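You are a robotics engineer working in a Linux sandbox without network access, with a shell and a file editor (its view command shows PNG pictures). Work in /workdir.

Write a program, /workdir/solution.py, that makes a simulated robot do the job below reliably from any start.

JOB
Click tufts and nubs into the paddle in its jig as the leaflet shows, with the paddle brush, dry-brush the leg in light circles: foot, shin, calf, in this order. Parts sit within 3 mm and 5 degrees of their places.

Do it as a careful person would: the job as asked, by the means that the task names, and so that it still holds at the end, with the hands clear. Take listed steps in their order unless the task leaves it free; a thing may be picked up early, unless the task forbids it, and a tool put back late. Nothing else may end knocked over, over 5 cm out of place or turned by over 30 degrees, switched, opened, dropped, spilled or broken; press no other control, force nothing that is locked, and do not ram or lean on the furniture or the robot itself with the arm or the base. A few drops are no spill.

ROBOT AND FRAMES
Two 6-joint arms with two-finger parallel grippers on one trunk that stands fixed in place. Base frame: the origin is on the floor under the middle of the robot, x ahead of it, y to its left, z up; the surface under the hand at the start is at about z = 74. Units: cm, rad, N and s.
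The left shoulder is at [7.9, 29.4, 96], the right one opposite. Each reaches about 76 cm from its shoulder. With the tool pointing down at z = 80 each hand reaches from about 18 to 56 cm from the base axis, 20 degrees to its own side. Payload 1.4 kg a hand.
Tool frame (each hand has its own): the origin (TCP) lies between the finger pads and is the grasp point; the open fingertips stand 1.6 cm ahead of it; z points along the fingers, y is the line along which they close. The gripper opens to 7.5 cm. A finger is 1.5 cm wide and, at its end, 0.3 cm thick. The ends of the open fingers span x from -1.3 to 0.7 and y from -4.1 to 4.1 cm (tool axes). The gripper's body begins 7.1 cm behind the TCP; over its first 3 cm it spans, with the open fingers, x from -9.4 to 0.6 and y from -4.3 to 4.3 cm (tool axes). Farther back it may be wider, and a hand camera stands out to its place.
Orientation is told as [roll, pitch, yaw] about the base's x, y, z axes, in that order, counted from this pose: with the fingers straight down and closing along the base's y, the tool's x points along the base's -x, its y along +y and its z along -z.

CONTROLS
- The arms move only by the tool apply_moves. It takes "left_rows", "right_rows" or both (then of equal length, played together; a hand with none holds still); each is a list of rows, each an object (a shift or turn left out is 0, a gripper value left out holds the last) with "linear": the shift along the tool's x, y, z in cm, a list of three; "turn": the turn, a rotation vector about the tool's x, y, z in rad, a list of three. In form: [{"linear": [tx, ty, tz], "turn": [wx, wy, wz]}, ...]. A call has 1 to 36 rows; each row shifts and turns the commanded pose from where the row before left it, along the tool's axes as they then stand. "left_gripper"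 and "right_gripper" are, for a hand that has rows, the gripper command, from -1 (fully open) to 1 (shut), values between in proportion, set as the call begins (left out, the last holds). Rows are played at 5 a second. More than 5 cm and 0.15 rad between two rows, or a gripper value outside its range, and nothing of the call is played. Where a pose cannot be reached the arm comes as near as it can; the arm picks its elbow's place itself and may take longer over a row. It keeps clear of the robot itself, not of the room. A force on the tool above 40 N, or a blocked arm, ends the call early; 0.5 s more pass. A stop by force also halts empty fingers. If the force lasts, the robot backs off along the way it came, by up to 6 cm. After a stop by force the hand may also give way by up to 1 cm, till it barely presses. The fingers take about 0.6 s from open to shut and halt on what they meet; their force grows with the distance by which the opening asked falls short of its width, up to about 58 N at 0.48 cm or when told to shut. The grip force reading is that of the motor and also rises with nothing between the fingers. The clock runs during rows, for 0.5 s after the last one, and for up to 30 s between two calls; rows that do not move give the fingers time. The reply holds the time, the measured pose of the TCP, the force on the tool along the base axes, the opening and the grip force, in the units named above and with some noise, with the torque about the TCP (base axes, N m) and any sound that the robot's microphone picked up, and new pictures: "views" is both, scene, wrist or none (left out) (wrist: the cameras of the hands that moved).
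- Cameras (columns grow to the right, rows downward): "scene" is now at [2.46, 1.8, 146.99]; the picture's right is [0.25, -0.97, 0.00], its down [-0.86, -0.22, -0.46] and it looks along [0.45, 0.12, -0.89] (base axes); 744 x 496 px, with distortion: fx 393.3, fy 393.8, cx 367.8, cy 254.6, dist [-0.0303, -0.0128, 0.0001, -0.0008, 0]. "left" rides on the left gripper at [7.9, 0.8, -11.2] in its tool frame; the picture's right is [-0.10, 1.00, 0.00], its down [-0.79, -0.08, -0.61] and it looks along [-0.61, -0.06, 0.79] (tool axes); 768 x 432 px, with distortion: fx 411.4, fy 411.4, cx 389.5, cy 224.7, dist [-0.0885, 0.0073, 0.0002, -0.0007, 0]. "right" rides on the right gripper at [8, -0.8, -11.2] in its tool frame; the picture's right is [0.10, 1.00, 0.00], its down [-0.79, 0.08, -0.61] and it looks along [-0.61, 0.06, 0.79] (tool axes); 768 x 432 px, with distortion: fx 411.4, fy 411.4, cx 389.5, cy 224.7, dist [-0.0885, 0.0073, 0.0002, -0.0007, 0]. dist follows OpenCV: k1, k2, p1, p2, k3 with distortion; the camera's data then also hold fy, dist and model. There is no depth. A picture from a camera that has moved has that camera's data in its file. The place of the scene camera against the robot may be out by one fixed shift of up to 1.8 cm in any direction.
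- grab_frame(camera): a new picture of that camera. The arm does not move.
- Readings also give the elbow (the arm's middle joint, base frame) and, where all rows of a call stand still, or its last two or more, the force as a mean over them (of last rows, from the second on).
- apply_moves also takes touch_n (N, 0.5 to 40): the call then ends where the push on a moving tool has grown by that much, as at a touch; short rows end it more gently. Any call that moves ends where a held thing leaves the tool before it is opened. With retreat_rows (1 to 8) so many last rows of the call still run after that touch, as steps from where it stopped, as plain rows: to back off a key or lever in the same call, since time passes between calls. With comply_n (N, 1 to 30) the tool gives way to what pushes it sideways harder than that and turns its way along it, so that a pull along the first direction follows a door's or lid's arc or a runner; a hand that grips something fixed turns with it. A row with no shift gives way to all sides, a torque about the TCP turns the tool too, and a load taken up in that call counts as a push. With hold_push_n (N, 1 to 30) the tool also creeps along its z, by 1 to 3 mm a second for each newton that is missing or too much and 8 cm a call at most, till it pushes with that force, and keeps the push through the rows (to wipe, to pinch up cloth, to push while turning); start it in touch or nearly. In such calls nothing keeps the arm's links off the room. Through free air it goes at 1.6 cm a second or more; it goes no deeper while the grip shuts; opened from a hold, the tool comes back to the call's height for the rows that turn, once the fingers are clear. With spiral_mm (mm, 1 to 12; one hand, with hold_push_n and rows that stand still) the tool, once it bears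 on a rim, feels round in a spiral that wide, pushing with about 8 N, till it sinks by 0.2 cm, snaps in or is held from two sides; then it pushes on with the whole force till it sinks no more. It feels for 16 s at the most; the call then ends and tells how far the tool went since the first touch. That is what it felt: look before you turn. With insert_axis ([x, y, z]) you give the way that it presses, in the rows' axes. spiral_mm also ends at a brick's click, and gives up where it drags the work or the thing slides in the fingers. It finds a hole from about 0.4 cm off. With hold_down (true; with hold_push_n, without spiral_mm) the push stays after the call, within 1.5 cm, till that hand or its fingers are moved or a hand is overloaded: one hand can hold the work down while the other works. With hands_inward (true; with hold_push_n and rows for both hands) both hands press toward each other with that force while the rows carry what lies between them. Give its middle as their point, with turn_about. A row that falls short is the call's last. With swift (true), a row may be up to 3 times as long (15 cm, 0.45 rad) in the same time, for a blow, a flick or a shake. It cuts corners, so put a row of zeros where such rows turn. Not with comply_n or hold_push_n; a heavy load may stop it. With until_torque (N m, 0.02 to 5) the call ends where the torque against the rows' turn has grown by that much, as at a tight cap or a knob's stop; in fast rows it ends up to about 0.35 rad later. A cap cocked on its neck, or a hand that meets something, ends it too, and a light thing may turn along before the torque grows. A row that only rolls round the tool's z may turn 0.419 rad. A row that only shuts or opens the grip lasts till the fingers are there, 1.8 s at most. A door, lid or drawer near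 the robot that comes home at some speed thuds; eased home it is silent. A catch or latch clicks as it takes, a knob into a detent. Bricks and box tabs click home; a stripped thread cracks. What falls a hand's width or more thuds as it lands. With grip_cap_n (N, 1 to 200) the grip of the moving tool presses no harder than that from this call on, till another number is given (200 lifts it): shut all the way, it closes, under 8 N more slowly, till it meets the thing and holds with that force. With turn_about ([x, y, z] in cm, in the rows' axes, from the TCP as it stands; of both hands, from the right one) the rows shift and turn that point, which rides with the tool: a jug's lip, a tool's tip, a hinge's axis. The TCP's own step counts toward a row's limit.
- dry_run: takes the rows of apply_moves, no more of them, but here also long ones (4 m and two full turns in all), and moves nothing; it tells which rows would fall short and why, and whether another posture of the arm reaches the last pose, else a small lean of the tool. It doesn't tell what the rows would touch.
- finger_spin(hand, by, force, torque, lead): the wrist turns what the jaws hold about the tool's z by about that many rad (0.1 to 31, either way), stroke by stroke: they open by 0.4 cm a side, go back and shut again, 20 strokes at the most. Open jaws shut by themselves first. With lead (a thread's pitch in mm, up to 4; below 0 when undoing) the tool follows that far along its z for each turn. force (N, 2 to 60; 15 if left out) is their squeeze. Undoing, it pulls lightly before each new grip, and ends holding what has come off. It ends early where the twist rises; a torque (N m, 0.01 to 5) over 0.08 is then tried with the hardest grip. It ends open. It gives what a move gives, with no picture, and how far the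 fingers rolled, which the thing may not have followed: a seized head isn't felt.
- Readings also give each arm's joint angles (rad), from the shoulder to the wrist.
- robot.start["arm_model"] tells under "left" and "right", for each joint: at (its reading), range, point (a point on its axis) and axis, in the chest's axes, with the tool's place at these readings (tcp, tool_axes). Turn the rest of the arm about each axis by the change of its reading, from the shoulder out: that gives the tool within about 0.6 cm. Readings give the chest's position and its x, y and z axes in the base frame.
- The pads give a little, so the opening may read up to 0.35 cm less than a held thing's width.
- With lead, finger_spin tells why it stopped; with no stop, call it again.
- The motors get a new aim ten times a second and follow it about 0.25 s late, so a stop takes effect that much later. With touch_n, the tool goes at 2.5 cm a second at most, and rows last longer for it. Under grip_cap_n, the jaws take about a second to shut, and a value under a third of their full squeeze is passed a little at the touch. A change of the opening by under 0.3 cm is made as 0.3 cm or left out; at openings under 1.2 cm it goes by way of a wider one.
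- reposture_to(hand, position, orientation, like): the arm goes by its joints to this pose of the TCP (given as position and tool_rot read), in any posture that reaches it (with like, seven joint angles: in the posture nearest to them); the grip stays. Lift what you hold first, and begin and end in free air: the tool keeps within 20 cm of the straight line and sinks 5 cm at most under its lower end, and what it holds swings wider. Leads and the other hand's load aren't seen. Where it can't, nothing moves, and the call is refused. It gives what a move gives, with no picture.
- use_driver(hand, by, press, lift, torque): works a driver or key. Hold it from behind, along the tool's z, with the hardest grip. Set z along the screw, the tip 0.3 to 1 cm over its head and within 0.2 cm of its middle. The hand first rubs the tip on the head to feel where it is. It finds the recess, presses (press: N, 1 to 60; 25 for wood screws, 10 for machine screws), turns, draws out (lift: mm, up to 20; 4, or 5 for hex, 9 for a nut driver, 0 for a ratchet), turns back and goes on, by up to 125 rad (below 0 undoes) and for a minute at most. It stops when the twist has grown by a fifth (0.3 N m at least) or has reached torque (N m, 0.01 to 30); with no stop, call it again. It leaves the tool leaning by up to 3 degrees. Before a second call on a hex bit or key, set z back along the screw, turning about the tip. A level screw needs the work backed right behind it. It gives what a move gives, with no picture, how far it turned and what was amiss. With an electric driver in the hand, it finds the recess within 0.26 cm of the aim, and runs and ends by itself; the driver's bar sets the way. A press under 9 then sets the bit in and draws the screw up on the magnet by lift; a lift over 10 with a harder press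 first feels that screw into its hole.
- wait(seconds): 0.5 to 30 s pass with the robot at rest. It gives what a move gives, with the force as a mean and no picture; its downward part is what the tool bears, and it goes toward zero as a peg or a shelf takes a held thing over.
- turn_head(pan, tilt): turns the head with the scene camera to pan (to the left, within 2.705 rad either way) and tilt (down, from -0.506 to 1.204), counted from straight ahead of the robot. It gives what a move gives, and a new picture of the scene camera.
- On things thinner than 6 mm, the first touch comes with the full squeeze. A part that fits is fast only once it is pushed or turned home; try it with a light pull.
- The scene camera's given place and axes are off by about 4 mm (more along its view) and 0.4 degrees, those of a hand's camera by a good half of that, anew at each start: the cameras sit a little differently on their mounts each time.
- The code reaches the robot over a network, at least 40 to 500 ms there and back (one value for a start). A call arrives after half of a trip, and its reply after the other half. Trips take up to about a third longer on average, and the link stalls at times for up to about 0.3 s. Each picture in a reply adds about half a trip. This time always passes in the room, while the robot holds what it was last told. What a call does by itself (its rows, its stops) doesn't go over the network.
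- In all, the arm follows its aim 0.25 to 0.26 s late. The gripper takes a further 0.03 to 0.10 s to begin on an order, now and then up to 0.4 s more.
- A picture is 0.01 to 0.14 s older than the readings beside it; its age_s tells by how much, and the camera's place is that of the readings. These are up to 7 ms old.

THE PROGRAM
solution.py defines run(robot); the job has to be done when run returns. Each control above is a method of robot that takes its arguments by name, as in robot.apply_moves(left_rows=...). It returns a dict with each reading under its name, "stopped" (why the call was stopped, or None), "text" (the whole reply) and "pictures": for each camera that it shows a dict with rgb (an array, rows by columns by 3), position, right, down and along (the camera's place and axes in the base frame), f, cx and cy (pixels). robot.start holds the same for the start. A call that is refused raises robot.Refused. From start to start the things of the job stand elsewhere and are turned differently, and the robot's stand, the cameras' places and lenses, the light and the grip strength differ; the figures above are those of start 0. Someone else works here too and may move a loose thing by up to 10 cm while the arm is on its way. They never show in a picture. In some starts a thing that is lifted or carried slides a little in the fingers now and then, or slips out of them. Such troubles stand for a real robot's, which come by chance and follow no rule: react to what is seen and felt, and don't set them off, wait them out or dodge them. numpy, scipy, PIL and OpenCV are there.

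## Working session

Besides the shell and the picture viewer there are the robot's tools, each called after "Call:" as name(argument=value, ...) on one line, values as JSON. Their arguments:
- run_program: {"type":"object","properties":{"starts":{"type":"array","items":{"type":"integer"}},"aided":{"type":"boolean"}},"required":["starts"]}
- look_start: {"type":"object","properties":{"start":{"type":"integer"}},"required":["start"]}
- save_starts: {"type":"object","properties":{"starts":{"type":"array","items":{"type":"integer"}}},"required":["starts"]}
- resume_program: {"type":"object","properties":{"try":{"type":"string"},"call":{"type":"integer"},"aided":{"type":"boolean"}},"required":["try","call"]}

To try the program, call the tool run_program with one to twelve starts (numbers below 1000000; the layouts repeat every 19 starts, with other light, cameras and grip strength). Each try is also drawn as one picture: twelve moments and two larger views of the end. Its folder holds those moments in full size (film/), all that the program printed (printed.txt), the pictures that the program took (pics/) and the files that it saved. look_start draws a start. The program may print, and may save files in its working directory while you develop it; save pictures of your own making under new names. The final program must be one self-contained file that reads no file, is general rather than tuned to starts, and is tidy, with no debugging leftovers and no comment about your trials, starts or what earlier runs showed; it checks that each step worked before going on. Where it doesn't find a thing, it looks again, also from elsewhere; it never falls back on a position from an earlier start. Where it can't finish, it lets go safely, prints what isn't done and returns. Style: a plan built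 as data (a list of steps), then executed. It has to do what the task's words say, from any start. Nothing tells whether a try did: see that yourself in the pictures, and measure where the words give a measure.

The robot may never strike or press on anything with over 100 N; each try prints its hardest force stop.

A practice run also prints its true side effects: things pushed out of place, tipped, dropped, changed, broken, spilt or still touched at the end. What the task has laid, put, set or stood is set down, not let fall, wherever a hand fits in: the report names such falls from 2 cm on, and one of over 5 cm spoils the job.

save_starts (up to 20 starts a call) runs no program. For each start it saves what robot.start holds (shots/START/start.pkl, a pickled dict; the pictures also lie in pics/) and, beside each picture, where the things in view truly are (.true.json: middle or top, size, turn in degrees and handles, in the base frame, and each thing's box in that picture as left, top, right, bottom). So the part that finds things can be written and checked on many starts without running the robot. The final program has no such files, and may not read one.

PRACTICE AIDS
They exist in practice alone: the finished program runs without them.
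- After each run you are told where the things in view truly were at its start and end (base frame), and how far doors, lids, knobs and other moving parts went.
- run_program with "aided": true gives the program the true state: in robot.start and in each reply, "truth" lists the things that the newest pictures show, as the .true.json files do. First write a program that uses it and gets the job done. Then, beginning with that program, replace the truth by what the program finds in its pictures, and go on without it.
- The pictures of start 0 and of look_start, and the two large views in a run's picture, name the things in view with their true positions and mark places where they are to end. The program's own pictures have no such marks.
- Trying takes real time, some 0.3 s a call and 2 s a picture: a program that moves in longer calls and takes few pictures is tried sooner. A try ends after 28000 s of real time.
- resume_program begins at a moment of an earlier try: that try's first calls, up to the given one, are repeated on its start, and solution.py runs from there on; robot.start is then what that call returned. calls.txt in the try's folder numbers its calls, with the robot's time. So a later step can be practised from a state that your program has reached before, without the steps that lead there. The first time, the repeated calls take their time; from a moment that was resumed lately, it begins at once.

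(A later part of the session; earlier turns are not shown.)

View /workdir/v/a.png

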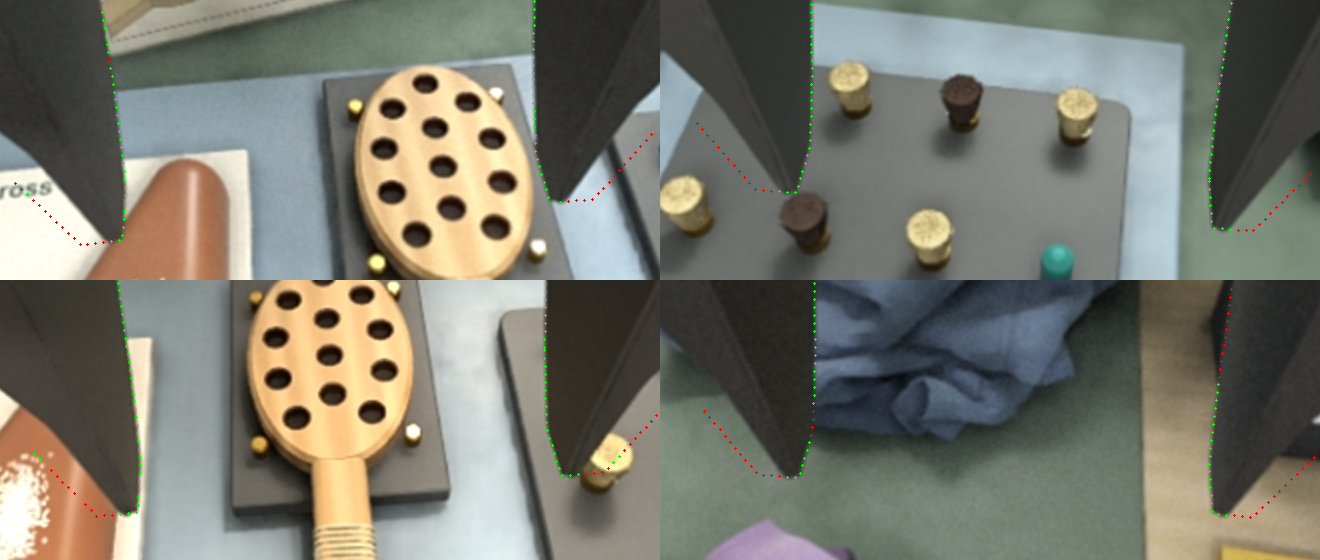

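```bash
cd /workdir && ls -la . dev runs && cat dev/p1_geometry.py
```

```text
.:
total 44
drwxr-xr-x  8 agent agent 4096 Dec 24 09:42 .
drwxr-xr-x 22 root  root  4096 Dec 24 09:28 ..
drwxr-xr-x  2 agent agent 4096 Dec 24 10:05 dev
drwxr-xr-x  2 agent agent 4096 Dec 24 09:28 pics
drwxr-xr-x  9 agent agent 4096 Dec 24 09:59 runs
drwxr-xr-x 21 agent agent 4096 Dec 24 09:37 shots
-rw-r--r--  1 agent agent 7463 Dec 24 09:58 solution.py
drwxr-xr-x  3 agent agent 4096 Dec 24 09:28 start0
drwxr-xr-x  2 agent agent 4096 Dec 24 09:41 v

dev:
total 37080
drwxr-xr-x 2 agent agent     4096 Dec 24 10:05 .
drwxr-xr-x 8 agent agent     4096 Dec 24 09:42 ..
-rw-r--r-- 1 agent agent      639 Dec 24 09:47 an2.py
-rw-r--r-- 1 agent agent      447 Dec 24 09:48 an3.py
-rw-r--r-- 1 agent agent      420 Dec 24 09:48 an4.py
-rw-r--r-- 1 agent agent     1827 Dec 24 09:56 an5.py
-rw-r--r-- 1 agent agent     1262 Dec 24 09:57 an6.py
-rw-r--r-- 1 agent agent     1378 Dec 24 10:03 an7.py
-rw-r--r-- 1 agent agent      709 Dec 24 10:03 an8.py
-rw-r--r-- 1 agent agent     2272 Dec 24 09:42 ba.py
-rw-r--r-- 1 agent agent     1083 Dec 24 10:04 dbg.py
-rw-r--r-- 1 agent agent      824 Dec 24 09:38 e1.py
-rw-r--r-- 1 agent agent      726 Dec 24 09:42 e2.py
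-rw-r--r-- 1 agent agent     1599 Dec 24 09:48 e3.py
-rw-r--r-- 1 agent agent     1069 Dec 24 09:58 e4.py
-rw-r--r-- 1 agent agent     6394 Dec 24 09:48 lib0.py
-rw-r--r-- 1 agent agent     6763 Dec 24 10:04 p1_geometry.py
-rw-r--r-- 1 agent agent     8620 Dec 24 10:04 p2_vision.py
-rw-r--r-- 1 agent agent      876 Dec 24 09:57 reach.py
-rw-r--r-- 1 agent agent     1955 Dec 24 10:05 refine.py
-rw-r--r-- 1 agent agent      716 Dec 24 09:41 sheet.py
-rw-r--r-- 1 agent agent     1710 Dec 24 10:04 t1.py
-rw-r--r-- 1 agent agent     2380 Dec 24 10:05 t2.py
-rw-r--r-- 1 agent agent     1196 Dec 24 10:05 t3.py
-rw-r--r-- 1 agent agent 37854057 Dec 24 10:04 views.pkl

runs:
total 36
drwxr-xr-x 9 agent agent 4096 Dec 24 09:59 .
drwxr-xr-x 8 agent agent 4096 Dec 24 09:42 ..
drwxr-xr-x 4 agent agent 4096 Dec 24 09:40 002_start0
drwxr-xr-x 4 agent agent 4096 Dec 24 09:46 003_start0
drwxr-xr-x 4 agent agent 4096 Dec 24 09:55 004_start0
drwxr-xr-x 4 agent agent 4096 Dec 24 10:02 005_start14
drwxr-xr-x 4 agent agent 4096 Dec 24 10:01 005_start15
drwxr-xr-x 4 agent agent 4096 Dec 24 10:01 005_start4
drwxr-xr-x 4 agent agent 4096 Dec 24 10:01 005_start5
"""Assemble the paddle brush in its jig, dry-brush the practice leg, put the brush back.

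The arms' readings are off by degrees, so every fine move is guided by a hand camera:
outlines of a small 3D model are fitted to the picture. Lengths are in cm. The working
frame is the board's: origin under the middle of the jig, x toward the paddle's tip,
z the height above the floor.
"""
from collections import namedtuple

import cv2
import numpy as np
from scipy.optimize import linear_sum_assignment
from scipy.spatial.transform import Rotation


class Failed(Exception):
    """A step could not be done."""


# ---------------------------------------------------------------- poses

UP = np.array([0.0, 0.0, 1.0])
TOOL_DOWN = np.diag([-1.0, 1.0, -1.0])
norm = np.linalg.norm


def rot(vector):
    return cv2.Rodrigues(np.array(vector, float))[0]


def rotvec(matrix):
    return Rotation.from_matrix(matrix).as_rotvec()


def pose(place=(0, 0, 0), axes=np.eye(3)):
    out = np.eye(4)
    out[:3, :3], out[:3, 3] = axes, place
    return out


def inverse(frame):
    return pose(-frame[:3, :3].T @ frame[:3, 3], frame[:3, :3].T)


def apply(frame, points):
    return np.asarray(points, float) @ frame[:3, :3].T + frame[:3, 3]


def moved(frame, change):
    """The frame shifted by change[:3] and turned about its own origin by change[3:]."""
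    return pose(frame[:3, 3] + change[:3], rot(change[3:]) @ frame[:3, :3])


def gap(start, goal):
    """The change with which moved() takes start to goal."""
    return np.r_[goal[:3, 3] - start[:3, 3], rotvec(goal[:3, :3] @ start[:3, :3].T)]


def raised(frame, height):
    return pose(UP * height) @ frame


def tool_axes(heading, tilt):
    """Fingers closing level, pointing down and leaning by tilt toward the heading."""
    return rot(UP * heading) @ rot([0, -tilt, 0]) @ TOOL_DOWN


def heading_of(vector):
    return float(np.arctan2(vector[1], vector[0]))


def angle_between(a, b):
    return float(np.arctan2(norm(np.cross(a, b)), np.dot(a, b)))


# ---------------------------------------------------------------- the things' shapes

BOARD_Z, PLATE_Z, FACE_Z = 75.4, 76.6, 78.2   # tops of the board, of rack and jig, of the paddle
PEG = 0.7                                     # length of a part's peg
HEIGHT = {"nub": 2.6, "pale": 3.3, "dark": 3.3}
WIDTH = {"nub": 1.4, "pale": 1.8, "dark": 1.8}
HOLES = {
    "middle far": (2.2, 0), "middle": (0, 0), "middle near": (-2.2, 0), "tip": (4.95, 0),
    "first left": (3.56, 1.83), "first right": (3.56, -1.83),
    "second left": (1.29, 2.52), "second right": (1.29, -2.52),
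    "third left": (-1.12, 2.48), "third right": (-1.12, -2.48),
    "fourth left": (-3.33, 1.70), "fourth right": (-3.33, -1.70),
}
SOCKETS = [(x, y) for x in (-14.4, -6.9, 0.6) for y in (-11.5, -17.0, -22.5, -28.0)]
IN_JIG = pose((0, 0, FACE_Z))                 # the paddle's frame lies on its face
COLOUR = {
    "wood": (215, 175, 115), "hole": (35, 25, 22), "plate": (115, 115, 113),
    "shade": (55, 57, 58), "board": (170, 190, 205), "brass": (165, 120, 35),
    "pale": (195, 175, 120), "dark": (60, 40, 35), "nub": (30, 125, 115), "finger": (45, 43, 40),
}

# A convex piece: its corner points, its colour and how far its outline is trusted.
Solid = namedtuple("Solid", "name points colour trust")


def ring(x, y, z, rx, ry=None, count=28):
    turn = np.arange(count) * 2 * np.pi / count
    return np.c_[x + rx * np.cos(turn), y + (ry or rx) * np.sin(turn), np.full(count, z)]


def rounded(x0, x1, y0, y1, z, radius):
    """Points round a rectangle with rounded corners, also along its sides."""
    xs, ys = np.linspace(x0 + radius, x1 - radius, 16), np.linspace(y0 + radius, y1 - radius, 16)
    corners = [ring(x, y, z, radius, count=16) for x in xs[[0, -1]] for y in ys[[0, -1]]]
    sides = [(x, y, z) for x in xs for y in (y0, y1)] + [(x, y, z) for x in (x0, x1) for y in ys]
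    return np.vstack(corners + [sides])


def turned(*profile):
    return np.vstack([ring(0, 0, z, radius) for z, radius in profile])


def placed(solids, frame, name=None):
    return [s._replace(points=apply(frame, s.points), name=s.name if name is None else name) for s in solids]


def masking(solids):
    return [s._replace(trust=0) for s in solids]


def tuft_solids(kind):
    return [Solid("peg", turned((0, 0.42), (0.1, 0.5), (PEG, 0.5)), "brass", 1),
            Solid("ferrule", turned((PEG, 0.7), (1.3, 0.7)), "brass", 1),
            Solid("head", turned((1.3, 0.64), (3.25, 0.9)), kind, 0.4)]


PART = {   # a part's frame lies on the end of its peg
    "pale": tuft_solids("pale"), "dark": tuft_solids("dark"),
    "nub": [Solid("peg", turned((0, 0.42), (0.1, 0.5), (PEG, 0.5)), "nub", 1),
            Solid("head", turned((PEG, 0.68), (2.0, 0.68), (2.35, 0.55), (2.6, 0.2)), "nub", 1)],
}
RACK, JIG = (-17.4, 3.6, -30.75, -8.75), (-7.5, 7.5, -5.0, 5.0)
BOARD = (
    [Solid("rack side", np.vstack([rounded(*RACK, z, 1.0) for z in (BOARD_Z, PLATE_Z - 0.1)]), "shade", 0),
     Solid("jig side", np.vstack([rounded(*JIG, z, 0.2) for z in (BOARD_Z, PLATE_Z - 0.1)]), "shade", 0),
     Solid("rack", rounded(*RACK, PLATE_Z - 0.1, 1.0), "plate", 0.4),
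     Solid("jig", rounded(*JIG, PLATE_Z - 0.1, 0.2), "plate", 0.4)]
    + [Solid("socket", ring(x, y, PLATE_Z - 0.05, 0.6), "shade", 0.7) for x, y in SOCKETS]
    + [Solid("pin", turned((PLATE_Z, 0.36), (77.5, 0.36)) + (x, y, 0), "brass", 0.7)
       for x in (-4.4, 4.4) for y in (-3.5, 3.5)])
PADDLE = (
    [Solid("handle", np.vstack([rounded(-20.35, -5, -half, half, z, 0.4)
                                for z, half in ((-0.05, 0.9), (-0.4, 1.2), (-1.2, 1.2), (-1.55, 0.9))]), "wood", 0.3),
     Solid("paddle", np.vstack([ring(0, 0, z, 6.15 - inset, 3.95 - inset, 64)
                                for z, inset in ((0, 0.25), (-0.25, 0), (-1.3, 0), (-1.6, 0.3))]), "wood", 0.5)]
    + [Solid("hole " + name, ring(x, y, 0, 0.64), "hole", 1) for name, (x, y) in HOLES.items()])


def finger_solids(opening):
    """The gripper in its tool frame, from cross sections (z, back x, front x, thickness)."""
    sections = [(1.55, -0.55, 0.55, 0.2), (1.0, -1.3, 0.85, 0.33), (0.4, -1.75, 1.0, 0.45),
                (-1.4, -2.95, 1.05, 0.85), (-5.4, -5.6, 1.2, 2.4), (-9.0, -8.0, 1.2, 2.4)]
    solids = []
    for side in (-1, 1):
        for name, pieces, trust in (("fingertip", sections[:4], 1), ("finger", sections[3:], 0)):
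            points = [(x, side * (opening / 2 + y), z) for z, back, front, thick in pieces
                      for x in (back, front) for y in (0, thick)]
            solids.append(Solid(name, np.array(points), "finger", trust))
    body = [(x, y, z) for x in (-9, 1.2) for y in (-4, 4) for z in (-6.6, -9)]
    return solids + [Solid("body", np.array(body, float), "finger", 0)]
```

```bash
cd /workdir && cat dev/p2_vision.py dev/dbg.py dev/t1.py dev/refine.py dev/t3.py dev/sheet.py
```

```text
# ---------------------------------------------------------------- fitting outlines to pictures

CHANNELS = np.array([[0.25, 0.25, 0.25], [0.7, 0, -0.7], [0.45, -0.9, 0.45]], np.float32)
EDGE = 3.0    # the slope of colour, per pixel, from which an edge counts

# Samples of a model's visible outlines, with the change of colour expected across each.
Outline = namedtuple("Outline", "points pixels normals contrast trust owner")
# A fitted pose, the share of the outline that was found, and that share and its count by name.
Fit = namedtuple("Fit", "frame support by_name")


class View:
    """A picture with its distortion taken out."""

    def __init__(self, picture):
        self.focal = np.array([picture["f"], picture.get("fy", picture["f"])])
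        self.centre = np.array([picture["cx"], picture["cy"]])
        matrix = np.array([[self.focal[0], 0, self.centre[0]], [0, self.focal[1], self.centre[1]], [0, 0, 1]])
        self.rgb = cv2.undistort(np.ascontiguousarray(picture["rgb"], np.uint8), matrix,
                                 np.array(picture.get("dist", np.zeros(5)), float))
        self.size = np.array(self.rgb.shape[1::-1])
        axes = np.array([picture["right"], picture["down"], picture["along"]], float).T
        self.frame = pose(picture["position"], Rotation.from_matrix(axes).as_matrix())
        self.colours = cv2.GaussianBlur(cv2.transform(self.rgb.astype(np.float32), CHANNELS), (0, 0), 0.9)

    def project(self, points):
        return points[..., :2] / points[..., 2:] * self.focal + self.centre

    def rays(self, pixels):
        flat = (np.asarray(pixels, float) - self.centre) / self.focal
        return np.concatenate([flat, np.ones(flat.shape[:-1] + (1,))], -1)

    def inside(self, pixels, margin=5):
        return np.all((pixels >= margin) & (pixels < self.size - margin), -1)

    def sample(self, pixels):
        return cv2.remap(self.colours, pixels.astype(np.float32), None, cv2.INTER_LINEAR,
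                         borderMode=cv2.BORDER_REPLICATE)

    def paint(self, solids):
        """Paints solids (camera frame, hindmost first): who owns each pixel, and their hulls."""
        owners = np.full(self.rgb.shape[:2], len(solids), np.uint8)
        hulls = {}
        for index, solid in enumerate(solids):
            points = solid.points[solid.points[:, 2] > 1.5]
            if len(points) < 3:
                continue
            pixels = self.project(points)
            if np.any(pixels.max(0) < 0) or np.any(pixels.min(0) > self.size):
                continue
            hull = cv2.convexHull(pixels.astype(np.float32), returnPoints=False)[:, 0]
            cv2.fillConvexPoly(owners, np.round(pixels[hull] * 8).astype(np.int32), index, shift=3)
            hulls[index] = points[np.r_[hull, hull[0]]]
        return owners, hulls

    def outline(self, solids, spacing, backdrop):
        owners, hulls = self.paint(solids)
        rows = [np.zeros((0, 6))]
        for index, corners in hulls.items():
            if not solids[index].trust:
                continue
            pixels = self.project(corners)
            sides = np.diff(pixels, axis=0)
            lengths = norm(sides, axis=1) + 1e-9
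            along = np.r_[0, np.cumsum(lengths)]
            at = np.arange(0.5, along[-1], spacing / solids[index].trust ** 0.5)
            side = np.searchsorted(along, at) - 1
            share = ((at - along[side]) / lengths[side])[:, None]
            near, far = (1 - share) / corners[side, 2:], share / corners[side + 1, 2:]
            points = (near * corners[side] + far * corners[side + 1]) / (near + far)
            normals = sides[side, ::-1] * (1, -1) / lengths[side, None]
            rows.append(np.c_[points, normals, np.full(len(at), index)])
        rows = np.vstack(rows)
        rows = rows[self.inside(self.project(rows[:, :3]))]
        points, normals, owner = rows[:, :3], rows[:, 3:5], rows[:, 5].astype(int)
        pixels = self.project(points)
        inner, outer, beyond = (owners[tuple(np.round(pixels + normals * step).astype(int).T[::-1])]
                                for step in (-2, 2, 4))
        colours = np.array([COLOUR[s.colour] for s in solids] + [COLOUR[backdrop]]) @ CHANNELS.T
        contrast = colours[outer] - colours[owner]
        strength = norm(contrast, axis=1)
        keep = (inner == owner) & (strength > 25)
        for other in (outer, beyond):
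            keep &= (other < owner) | (other == len(solids))
        trust = np.array([s.trust for s in solids])[owner]
        return Outline(points[keep], pixels[keep], normals[keep],
                       contrast[keep] / strength[keep, None], trust[keep], owner[keep])

    def best_shift(self, outline, reach):
        """The shift in the picture that lays the outline on most edges."""
        pick = slice(None, None, 1 + len(outline.pixels) // 250)
        steps = np.arange(-reach, reach + 1, 3.0)
        shifts = np.stack(np.meshgrid(steps, steps), -1).reshape(-1, 2)
        at, across = outline.pixels[pick, None] + shifts, 2.5 * outline.normals[pick, None]
        change = np.einsum("nsc,nc->ns", self.sample(at + across) - self.sample(at - across), outline.contrast[pick])
        score = outline.trust[pick] @ np.clip(change, -10, 35)
        return shifts[np.argmax(score * (1 - 0.1 * (norm(shifts, axis=1) / reach) ** 2))]

    def edges(self, outline, reach, shift=0):
        """The best edge on each sample's normal, and whether it is a clear one."""
        steps = np.arange(-reach - 2, reach + 3.0)
        start = outline.pixels + shift
        profile = np.einsum("nsc,nc->ns", self.sample(start[:, None] + outline.normals[:, None] * steps[:, None]),
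                            outline.contrast)
        slope = (profile[:, 2:] - profile[:, :-2]) / 2
        before, here, after = slope[:, :-2], slope[:, 1:-1], slope[:, 2:]
        merit = np.where((here >= before) & (here > after), here, 0) / (1 + (steps[2:-2] / reach) ** 2)
        best = np.arange(len(start)), merit.argmax(1)
        bend = np.minimum(before[best] - 2 * here[best] + after[best], -1e-3)
        offset = steps[2:-2][best[1]] + np.clip(0.5 * (before[best] - after[best]) / bend, -1, 1)
        return start + outline.normals * offset[:, None], (merit[best] > 0) & (here[best] > EDGE)

    def fit(self, solids, guess, freedom, reach=0, behind=(), front=(), spacing=4.0, backdrop="board"):
        """Fits a rigid model's pose (camera frame). The columns of freedom are the changes of
        the guess to be expected; behind and front are other solids, in the camera frame."""
        amounts = np.zeros(freedom.shape[1])
        frame = guess
        for stage, width in enumerate((7, 5, 3, 2)):
            scene = masking(behind) + placed(solids, frame) + masking(front)
            outline = self.outline(scene, spacing, backdrop)
            if len(outline.pixels) < 8:
                return Fit(guess, 0.0, {})
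            shift = self.best_shift(outline, reach) if reach and stage == 0 else 0
            targets, clear = self.edges(outline, width, shift)
            own = apply(inverse(frame), outline.points)
            for scale in (50.0, width / 2, width / 3, width / 3)[min(stage, 1):]:
                points = apply(frame, own)
                misses = np.sum((targets - self.project(points)) * outline.normals, 1)
                sideways = outline.normals * self.focal / points[:, 2:]
                pull = np.c_[sideways, -np.sum(sideways * points[:, :2], 1) / points[:, 2]]
                slopes = np.c_[pull, np.cross(points - frame[:3, 3], pull)] @ freedom
                weighted = slopes.T * (clear * outline.trust / (1 + (misses / scale) ** 2))
                amounts += np.linalg.solve(weighted @ slopes + np.eye(len(amounts)), weighted @ misses - amounts)
                frame = moved(guess, freedom @ amounts)
        found = clear & (np.abs(misses) < 1.5)
        names = [scene[index].name for index in outline.owner]
        by_name = {}
        for name in set(names):
            mine = found[[other == name for other in names]]
            by_name[name] = (float(mine.mean()), len(mine))
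        return Fit(frame, float(np.average(found, weights=outline.trust)), by_name)


def leeway(shift, turn, axes=np.eye(3), lever=(0, 0, 0)):
    """Freedom for View.fit: shifts along and turns about the axes; lever leads from the
    turns' pivot to the model's origin."""
    turns = axes * turn
    return np.block([[axes * shift, np.cross(turns.T, lever).T], [np.zeros((3, 3)), turns]])


def far_first(solids, eye):
    return sorted(solids, key=lambda s: -norm(s.points.mean(0) - eye))


import pickle, json, sys, glob, time
from PIL import Image
for f in sorted(glob.glob('/workdir/dev/p[0-9]_*.py')): exec(compile(open(f).read(),f,'exec'))
np.set_printoptions(precision=2,suppress=True,linewidth=170,formatter={'float':lambda x:'%5.2f'%x})
def overlay(view,scene,s=2,backdrop='board',crop=None):
    o=view.outline(scene,4,backdrop); t,c=view.edges(o,2)
    im=cv2.resize(view.rgb,None,fx=s,fy=s,interpolation=cv2.INTER_CUBIC)
    for p,q,k in zip(o.pixels,t,c):
        cv2.circle(im,tuple(np.round((p+.5)*s-.5).astype(int).tolist()),1,(0,255,0) if k and norm(p-q)<1.5 else (255,0,0),-1)
    if crop: im=im[crop[1]*s:crop[3]*s,crop[0]*s:crop[2]*s]
    return im[::-1,::-1]
def readpose(r,side): return pose(r[side+'_position'],Rotation.from_euler('xyz',r[side+'_tool_rot']).as_matrix()@TOOL_DOWN)
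KINDS=['pale','dark','nub','dark','pale','dark','pale','nub','nub','pale','dark','pale']
def truth0(s,name='paddle brush'):
    return [t for c in ('left','scene') for t in json.load(open(f'/workdir/shots/{s%19}/pics/000_{c}.true.json'))['things'] if t['name']==name][0]
exec(open('dev/dbg.py').read())
D=[]
def track(r,side,C,skip=(),guess=None):
    v=View(r['pictures'][side]); tool=inverse(v.frame)@readpose(r,side)
    g=inverse(v.frame)@pose((*C,0)) if guess is None else guess
    eye=inverse(g)[:3,3]
    parts=[s for i,(k,xy) in enumerate(zip(KINDS,SOCKETS)) if i not in skip for s in placed(PART[k],pose((*xy,PLATE_Z-PEG)))]
    M=BOARD+placed(PADDLE,IN_JIG)+far_first(parts,eye)
    F=placed(finger_solids(r[side+'_opening']),tool)
    t=time.time()
    f=v.fit(M,g,leeway(1,.05,lever=g[:3,3]-tool[:3,3]),60,front=F)
    f=v.fit(M,f.frame,leeway(1,.05,lever=g[:3,3]-tool[:3,3]),9,front=F)
    ff=v.fit(finger_solids(r[side+'_opening']),tool,leeway(.15,.002),9,backdrop='plate')
    print(side,round(f.support,2),round(time.time()-t,2),gap(inverse(g),inverse(f.frame))*[1,1,1,57,57,57],'finger',round(ff.support,2),tool[:3,:3].T@gap(tool,ff.frame)[:3])
    if f.support>.5: D.append((r['pictures'][side],f.frame,ff.frame,r[side+'_opening'],skip))
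    return overlay(v,placed(M,f.frame)+placed(finger_solids(r[side+'_opening']),ff.frame))
L=pickle.load(open('runs/002_start0/log.pkl','rb'))
I=[track(r,'left',(46.4,15.3)) for r in L[8:14]]+[track(L[0],s,(46.4,15.3)) for s in ('left','right')]
L=[r for r in pickle.load(open('runs/004_start0/log.pkl','rb'))[2:] if 'left' in r['pictures']]
for i,sk in ((0,()),(1,()),(2,()),(4,(4,)),(14,(4,)),(17,(4,8))): I.append(track(L[i],'left',(46.4,15.3),sk))
for s in (4,5,14,15):
    for r in pickle.load(open(f'runs/005_start{s}/log.pkl','rb'))[3:11:1+(s>5)]: track(r,'left',np.array(truth0(s)['centre'][:2])+[7.1,0])
pickle.dump(D,open('dev/views.pkl','wb'))
Image.fromarray(np.vstack([I[3][100:],I[11][260:]])).save('v/a.png')
def hulldist(v,pts,targets):
    pts=pts[pts[:,2]>1.5]; px=v.project(pts); h=cv2.convexHull(px.astype(np.float32),returnPoints=False)[:,0]
    P=px[np.r_[h,h[0]]]; s=np.diff(P,axis=0); l=norm(s,axis=1); k=l>1e-3; n=(s[:,::-1]*(1,-1))[k]/l[k,None]
    return (targets@n.T-np.sum(n*P[:-1][k],1)).max(1)
def refine(P,views,model,widths=(7,5,3,2,2),sig=.3,pw=1e-3):
    """views: list of [View, frame, front, info, backdrop]; model(P,info,frame)->solids"""
    keys=list(P); P=dict(P); P0=dict(P); F0=[w[1] for w in views]
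    for width in widths:
        H=np.eye(len(keys))/sig**2; b=np.array([P0[k]-P[k] for k in keys])/sig**2; back=[]; tot=[]
        for w,f0 in zip(views,F0):
            v,fr,front,info,bd=w
            M=model(P,info,fr); o=v.outline(placed(M,fr)+masking(front),4,bd); t,c=v.edges(o,width)
            ids=np.unique(o.owner)
            def res(M1,fr1,base=None):
                out=np.zeros(len(t)) if base is None else base.copy()
                for i in ids:
                    if base is not None and np.array_equal(M1[i].points,M[i].points): continue
                    out[o.owner==i]=hulldist(v,apply(fr1,M1[i].points),t[o.owner==i])
                return out
            r=res(M,fr)
            A=np.array([(res(model({**P,k:P[k]+.005},info,fr),fr,r)-r)/.005 for k in keys]).T
            B=np.array([(res(M,moved(fr,e*1e-4))-r)/1e-4 for e in np.eye(6)]).T
            W=c*o.trust/(1+(r/(width/2.5))**2); tot.append(np.mean(c&(abs(r)<1)))
            Pw=np.diag(np.ones(6)*pw); d0=gap(f0,fr)
            Hb=np.linalg.inv((B.T*W)@B+Pw); AB=(A.T*W)@B; gb=-(B.T*W)@r-Pw@d0
            H+=(A.T*W)@A-AB@Hb@AB.T; b+=-(A.T*W)@r-AB@Hb@gb; back.append((Hb,AB,gb))
        d=np.linalg.solve(H,b)
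        for k,x in zip(keys,d): P[k]+=x
        for w,(Hb,AB,gb) in zip(views,back): w[1]=moved(w[1],Hb@(gb-AB.T@d))
        print(width,np.mean(tot).round(3),flush=True)
    print({k:round(float(x),3) for k,x in P.items()}); return P
exec(open('dev/dbg.py').read()); exec(open('dev/refine.py').read())
P=dict(tz=1.55,t0=.25,t1=.4,t2=.55,t3=1.0,b0=-.55,b1=-1.3,b3=-2.95,kz=-1.4)
def model(P,opening,fr=None):
    p=type('p',(),P)
    sec=[(p.tz,p.b0,.55,p.t0),(1.0,p.b1,.85,p.t1),(.4,-1.5,1.0,p.t2),(p.kz,p.b3,1.05,p.t3),(-5.4,-5.6,1.2,2.6),(-9,-8,1.2,2.6)]
    return [Solid(n,np.array([(x,side*(opening/2+y),z) for z,b,f,t in pc for x in (b,f) for y in (0,t)]),'finger',tr) for side in (-1,1) for n,pc,tr in (('tip',sec[:4],1),('f',sec[3:],0))]
views=[];T=[]
for s in range(19):
    r=pickle.load(open(f'shots/{s}/start.pkl','rb'))
    for side in ('left','right'):
        v=View(r['pictures'][side]); tool=inverse(v.frame)@readpose(r,side)
        f=v.fit(model(P,7.49),tool,leeway(np.array([.15,.15,.003]),.0001),12,backdrop='plate')
        views.append([v,f.frame,[],7.49,'plate']); T.append(tool)
P=refine(P,views,model,(5,4,3,3,2,2,2),sig=.15,pw=np.array([10,10,70,1e5,1e5,1e5]))
G=np.array([gap(t,w[1]) for t,w in zip(T,views)]); print(G.mean(0),G.std(0))
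Image.fromarray(np.vstack([np.hstack([overlay(w[0],placed(model(P,7.49),w[1]),2,'plate',(230,140,560,280)) for w in views[i:i+2]]) for i in (0,8)])).save('v/a.png')
import sys
from PIL import Image, ImageDraw
# usage: sheet.py out cols scale rot files...
out,cols,sc,rot=sys.argv[1],int(sys.argv[2]),float(sys.argv[3]),int(sys.argv[4])
ims=[]
for f in sys.argv[5:]:
    crop=None
    if '@' in f:
        f,c=f.split('@'); crop=tuple(map(int,c.split(',')))
    im=Image.open(f).convert('RGB')
    if crop: im=im.crop(crop)
    im=im.rotate(rot).resize((int(im.width*sc),int(im.height*sc)),Image.LANCZOS)
    ImageDraw.Draw(im).text((2,2),f.split('/')[-1][:-4],fill=(255,0,255))
    ims.append(im)
w=max(i.width for i in ims);h=max(i.height for i in ims)
S=Image.new('RGB',(w*cols,h*((len(ims)+cols-1)//cols)))
for k,i in enumerate(ims): S.paste(i,(k%cols*w,k//cols*h))
S.save(out)
```

```bash
cd /workdir && cat dev/lib0.py dev/e3.py dev/e4.py
```

```text
import numpy as np, cv2, pickle, os, time
from scipy.spatial.transform import Rotation as Rot
np.set_printoptions(precision=3, suppress=True, linewidth=160)
R0 = np.diag([-1., 1., -1.])
def rpy(r=0, p=0, y=0):
    return Rot.from_euler('xyz', [r, p, y]).as_matrix() @ R0
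LOG=[]
class Arm:
    def __init__(s, robot, side):
        s.robot, s.side = robot, side
        s.take(robot.start)
    def take(s, r):
        s.r = r
        s.p = np.array(r[s.side+'_position'], float)
        s.R = rpy(*r[s.side+'_tool_rot'])
        s.f = np.array(r[s.side+'_ft_force'], float)
        LOG.append(r)
        return r
    def rows(s, p0, R0_, way, step=3.0, turn=0.12):
        out=[]
        for p1,R1 in way:
            p1=np.array(p1,float)
            w = Rot.from_matrix(R0_.T@R1).as_rotvec()
            n = max(1,int(np.ceil(max(np.linalg.norm(p1-p0)/step, np.linalg.norm(w)/turn))))
            R=R0_
            for i in range(n):
                out.append({'linear':(R.T@(p1-p0)/n).tolist(),'turn':(w/n).tolist()})
                R=R@Rot.from_rotvec(w/n).as_matrix()
            p0,R0_=p1,R1
        return out
    def call(s, rows, grip=None, **kw):
        kw[s.side+'_rows']=rows
        if grip is not None: kw[s.side+'_gripper']=grip
        return s.take(s.robot.apply_moves(**kw))
    def go(s, p, R=None, step=3.0, still=1, **kw):
        R = s.R if R is None else R
        rows = s.rows(s.p, s.R, [(p,R)], step)+[{'linear':[0,0,0]}]*still
        while len(rows)>36:
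            s.call(rows[:36]); rows=rows[36:]
        r=s.call(rows, **kw)
        print(s.side,'go',np.array(p,float),'err',s.p-p,'rot err deg',np.degrees(Rot.from_matrix(s.R@R.T).as_rotvec()),'F',s.f,r['stopped'],'t',r['clock'])
        return r
def dump():
    pickle.dump(LOG,open('log.pkl','wb'))
JOINTS=[0,1,3,4,5,6]
def rot(v):
    return cv2.Rodrigues(np.asarray(v,float))[0]
def rotvec(R):
    return Rot.from_matrix(R).as_rotvec()
class Kin:
    def __init__(s,start,side):
        m=start['arm_model'][side]
        s.at=np.array(m['at'])[JOINTS]; s.range=np.array(m['range'])[JOINTS]
        o=np.array([0,0,96.])
        s.P=np.array(m['point'])[JOINTS]+o; s.A=np.array(m['axis'])[JOINTS]; s.A/=np.linalg.norm(s.A,axis=1)[:,None]
        s.t=np.array(m['tcp'])+o; s.T=Rot.from_matrix(np.array(m['tool_axes']).T).as_matrix()
    def fk(s,q):
        R=np.eye(3); t=np.zeros(3); P=[];A=[]
        for i in range(6):
            P.append(R@s.P[i]+t); A.append(R@s.A[i])
            R=R@rot(s.A[i]*(q[i]-s.at[i])); t=P[-1]-R@s.P[i]
        p=R@s.t+t; P=np.array(P);A=np.array(A)
        return p,R@s.T,np.c_[np.cross(A,p-P),A].T
    def ik(s,p,R,q):
        q=np.array(q,float)
        for i in range(60):
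            p1,R1,J=s.fk(q); e=np.r_[p-p1,20*rotvec(R@R1.T)]
            if np.linalg.norm(e)<1e-4: break
            J=J*np.array([1,1,1,20,20,20])[:,None]
            d=np.linalg.solve(J.T@J+0.05*np.eye(6),J.T@e)
            q=np.clip(q+d*min(1,0.4/np.abs(d).max()),*s.range.T)
        return q,np.linalg.norm(e)
from scipy.optimize import least_squares, linear_sum_assignment
HOLES=np.array([(2.245,0),(0,0),(-2.245,0),(5.045,0),(3.63,1.865),(3.63,-1.865),(-1.143,2.527),(-1.143,-2.527),(1.313,2.57),(1.313,-2.57),(-3.395,1.733),(-3.395,-1.733)])
def Kmat(p): return np.array([[p['f'],0,p['cx']],[0,p['fy'],p['cy']],[0,0,1.]])
def holes(p):
    g=p['rgb'][...,0].astype(np.float32)
    bg=cv2.morphologyEx(cv2.GaussianBlur(g,(0,0),1),cv2.MORPH_CLOSE,cv2.getStructuringElement(cv2.MORPH_ELLIPSE,(45,45)))
    S=4
    m=cv2.resize(g/bg,None,fx=S,fy=S,interpolation=cv2.INTER_LINEAR)<0.62
    cs,_=cv2.findContours(m.astype(np.uint8),cv2.RETR_LIST,cv2.CHAIN_APPROX_NONE)
    out=[]
    for c in cs:
        a=cv2.contourArea(c)/S/S
        if a<80 or a>1500: continue
        (x,y),(w,h),_=cv2.fitEllipse(c)
        if abs(np.pi*w*h/4/S/S/a-1)>0.015 or min(w,h)/max(w,h)<0.3 or not m[int(y),int(x)]: continue
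        px=p['rgb'][int(y/S),int(x/S)]
        if px[1]>70 or bg[int(y/S),int(x/S)]<130: continue
        out.append(cv2.undistortPoints(((c.astype(float)+.5)/S-.5)[::6],Kmat(p),p['dist'])[:,0])
    return out
def pnp(r,side,centre):
    """true TCP pose from holes"""
    p=r['pictures'][side]; h=holes(p)
    Rc=Rot.from_matrix(np.array([p['right'],p['down'],p['along']]).T).as_matrix()
    c=np.array([np.r_[k.mean(0),1] for k in h])@Rc.T
    X=(p['position']+c*((78.2-p['position'][2])/c[:,2:]))[:,:2]
    M=HOLES+centre
    sh=min((x-m for x in X for m in M),key=lambda s:np.minimum(np.linalg.norm(X[:,None]-s-M[None],axis=2).min(1),1).sum())
    D=np.linalg.norm(X[:,None]-sh-M[None],axis=2)
    pairs=[(h[i],M[D[i].argmin()]) for i in range(len(h)) if D[i].min()<1]
    def res(d):
        R=rot(d[3:])@Rc; c=p['position']+d[:3]; out=[]
        for k,m in pairs:
            v=np.c_[k,np.ones(len(k))]@R.T; P=c+v*((78.2-c[2])/v[:,2:])
            out.append(np.linalg.norm(P[:,:2]-m,axis=1)-0.653)
        return np.concatenate(out)
    d=least_squares(res,np.zeros(6),loss='soft_l1',f_scale=0.02).x
    tp=np.array(r[side+'_position']); dR=rot(d[3:])
    return p['position']+d[:3]+dR@(tp-p['position'])-tp, d[3:], len(pairs)
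STILL={'linear':[0,0,0]}
class CArm(Arm):
    def __init__(s,robot,side):
        Arm.__init__(s,robot,side); s.sync(); s.kin=Kin(robot.start,side)
    def sync(s): s.cp,s.cR=s.p.copy(),s.R.copy()
    def say(s,tag):
        r=s.r
        print(tag,s.side,'t',r['clock'],'p',s.p,'e',s.p-s.cp,np.degrees(rotvec(s.R@s.cR.T)).round(1),'F',s.f,r[s.side+'_torque'],'open',r[s.side+'_opening'],r[s.side+'_gripper_force'],r['stopped'],[l for l in r['text'].split('\n') if not l.startswith(('left_','right_','chest','head','clock','left joints','right joints'))])
    def go(s,p,R=None,step=4.0,still=1,tag='go',**kw):
        R=s.cR if R is None else R
        rows=s.rows(s.cp,s.cR,[(p,R)],step,0.145)+[STILL]*still
        s.cp,s.cR=np.array(p,float),R
        while len(rows)>36:
            s.call(rows[:36]); rows=rows[36:]
        r=s.call(rows,**kw); s.say(tag); return r
    def settle(s,p,R,n=2,**kw):
        for i in range(n):
            s.go(s.cp+0.8*(p-s.p),rot(0.8*rotvec(R@s.R.T))@s.cR,tag='settle',**(kw if i==n-1 else {}))
def near(r,p):
    T=[t for t in r.get('truth',[]) if 'centre' in t and ('nub' in t['name'] or 'tuft' in t['name'])]
    if T:
        t=min(T,key=lambda t:np.linalg.norm(np.array(t['centre'])-p)); print('   TRUTH',t)
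def run(robot):
    L=CArm(robot,'left'); R=CArm(robot,'right')
    C=np.array([46.5,15.3])
    R.go([39.5,-11,86],rpy(0,-0.55,1.57))
    W=rpy(0,-0.4,-0.4)
    L.go([46,15.3,84],W,views='wrist',grip=0.0)
    d,w,n=pnp(L.r,'left',C); print(d,w)
    Wc=rot(-w)@W
    for P,hole in (([39.5,3.8,79.2],3),([47,3.8,78.5],1)):
        P=np.array(P)
        L.go(P-d+[0,0,3],Wc); L.settle(P-d+[0,0,3],Wc,1,views='wrist')
        L.go(P-d,Wc); L.settle(P-d,Wc,2,views='wrist')
        LOG.append(robot.grab_frame(camera='right'))
        L.go(L.cp,grip=1,views='wrist',tag='shut',grip_cap_n=30); near(L.r,L.p)
        LOG.append(robot.grab_frame(camera='right'))
        L.go(L.cp+[0,0,4.5],step=1,views='wrist',tag='lift'); near(L.r,L.p)
        LOG.append(robot.grab_frame(camera='right'))
        H=np.r_[C+HOLES[hole],78.2+P[2]-75.85+0.5]
        L.go(H-d+[0,0,1]); L.go(H-d); L.settle(H-d,Wc,1,views='wrist')
        for i in range(2):
            d,w,n=pnp(L.r,'left',C); print(d,w,n,'true tcp - H',L.p+d-H); near(L.r,L.p)
            L.settle(H-d,Wc,1,views='wrist')
        near(L.r,L.p)
        ax=(L.cR.T@[0,0,-1]).tolist()
        if hole==3:
            for i in range(9):
                L.go(L.cp-[0,0,.4],views='wrist' if i%2 else 'none',tag='down'); near(L.r,L.p)
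        else:
            L.call([STILL]*10,hold_push_n=15,spiral_mm=4,insert_axis=ax,views='wrist'); L.say('push'); near(L.r,L.p); L.sync()
            L.go(L.cp,tag='still')
        L.go(L.p,grip=-0.1,views='wrist',tag='open'); near(L.r,L.p)
        L.go(L.cp+[0,0,4],step=2,views='wrist',tag='up'); near(L.r,L.p)
    dump()
def run(robot):
    L=CArm(robot,'left'); R=CArm(robot,'right')
    L.say=R.say=lambda t:None
    C=np.array([t for t in robot.start['truth'] if t['name']=='paddle brush'][0]['centre'])+[7.1,0,0.8]
    def view(A,W,d):
        ax=W@[-0.55,0,0.83]
        p=C-ax*d; p[2]=max(p[2],85)
        q,e=A.kin.ik(p,W,np.array(A.r[A.side+'_joint angles'])[JOINTS])
        if e<0.01 and q[2]>0.4: A.go(p,W,step=4.9,views='wrist')
    R.go([28,-30,98],rpy(0,0,.3),step=4.9)
    for a in [(0,-.1,0),(0,-.3,.9),(0,0,1.4),(.5,-.2,0),(-.5,-.2,-.3),(0,-.2,-1.5),(0,-.65,-.3),(0,-.38,-.2)]:
        view(L,rpy(*a),9)
    q0=L.kin.ik(L.cp,L.cR,np.array(L.r['left_joint angles'])[JOINTS])[0]
    p0,W0=L.cp,L.cR
    for sg in (1,1,-1,-1):
        p,W,_=L.kin.fk(q0+sg*np.array([.02,-.02,-.02,.05,.05,.05]))
        L.call(L.rows(p0,W0,[(p,W),(p,W)])+L.rows(p,W,[(p0,W0)],1.0,0.04)+[STILL],views='wrist')
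    L.go([25,45,98],rpy(0,0,.5),step=4.9)
    LOG.append(robot.turn_head(pan=0.45,tilt=1.0))
    for a in [(0,-.3,.9),(0,-.3,1.6),(0.4,-.3,0.1)]:
        view(R,rpy(*a),16)
    dump()
```

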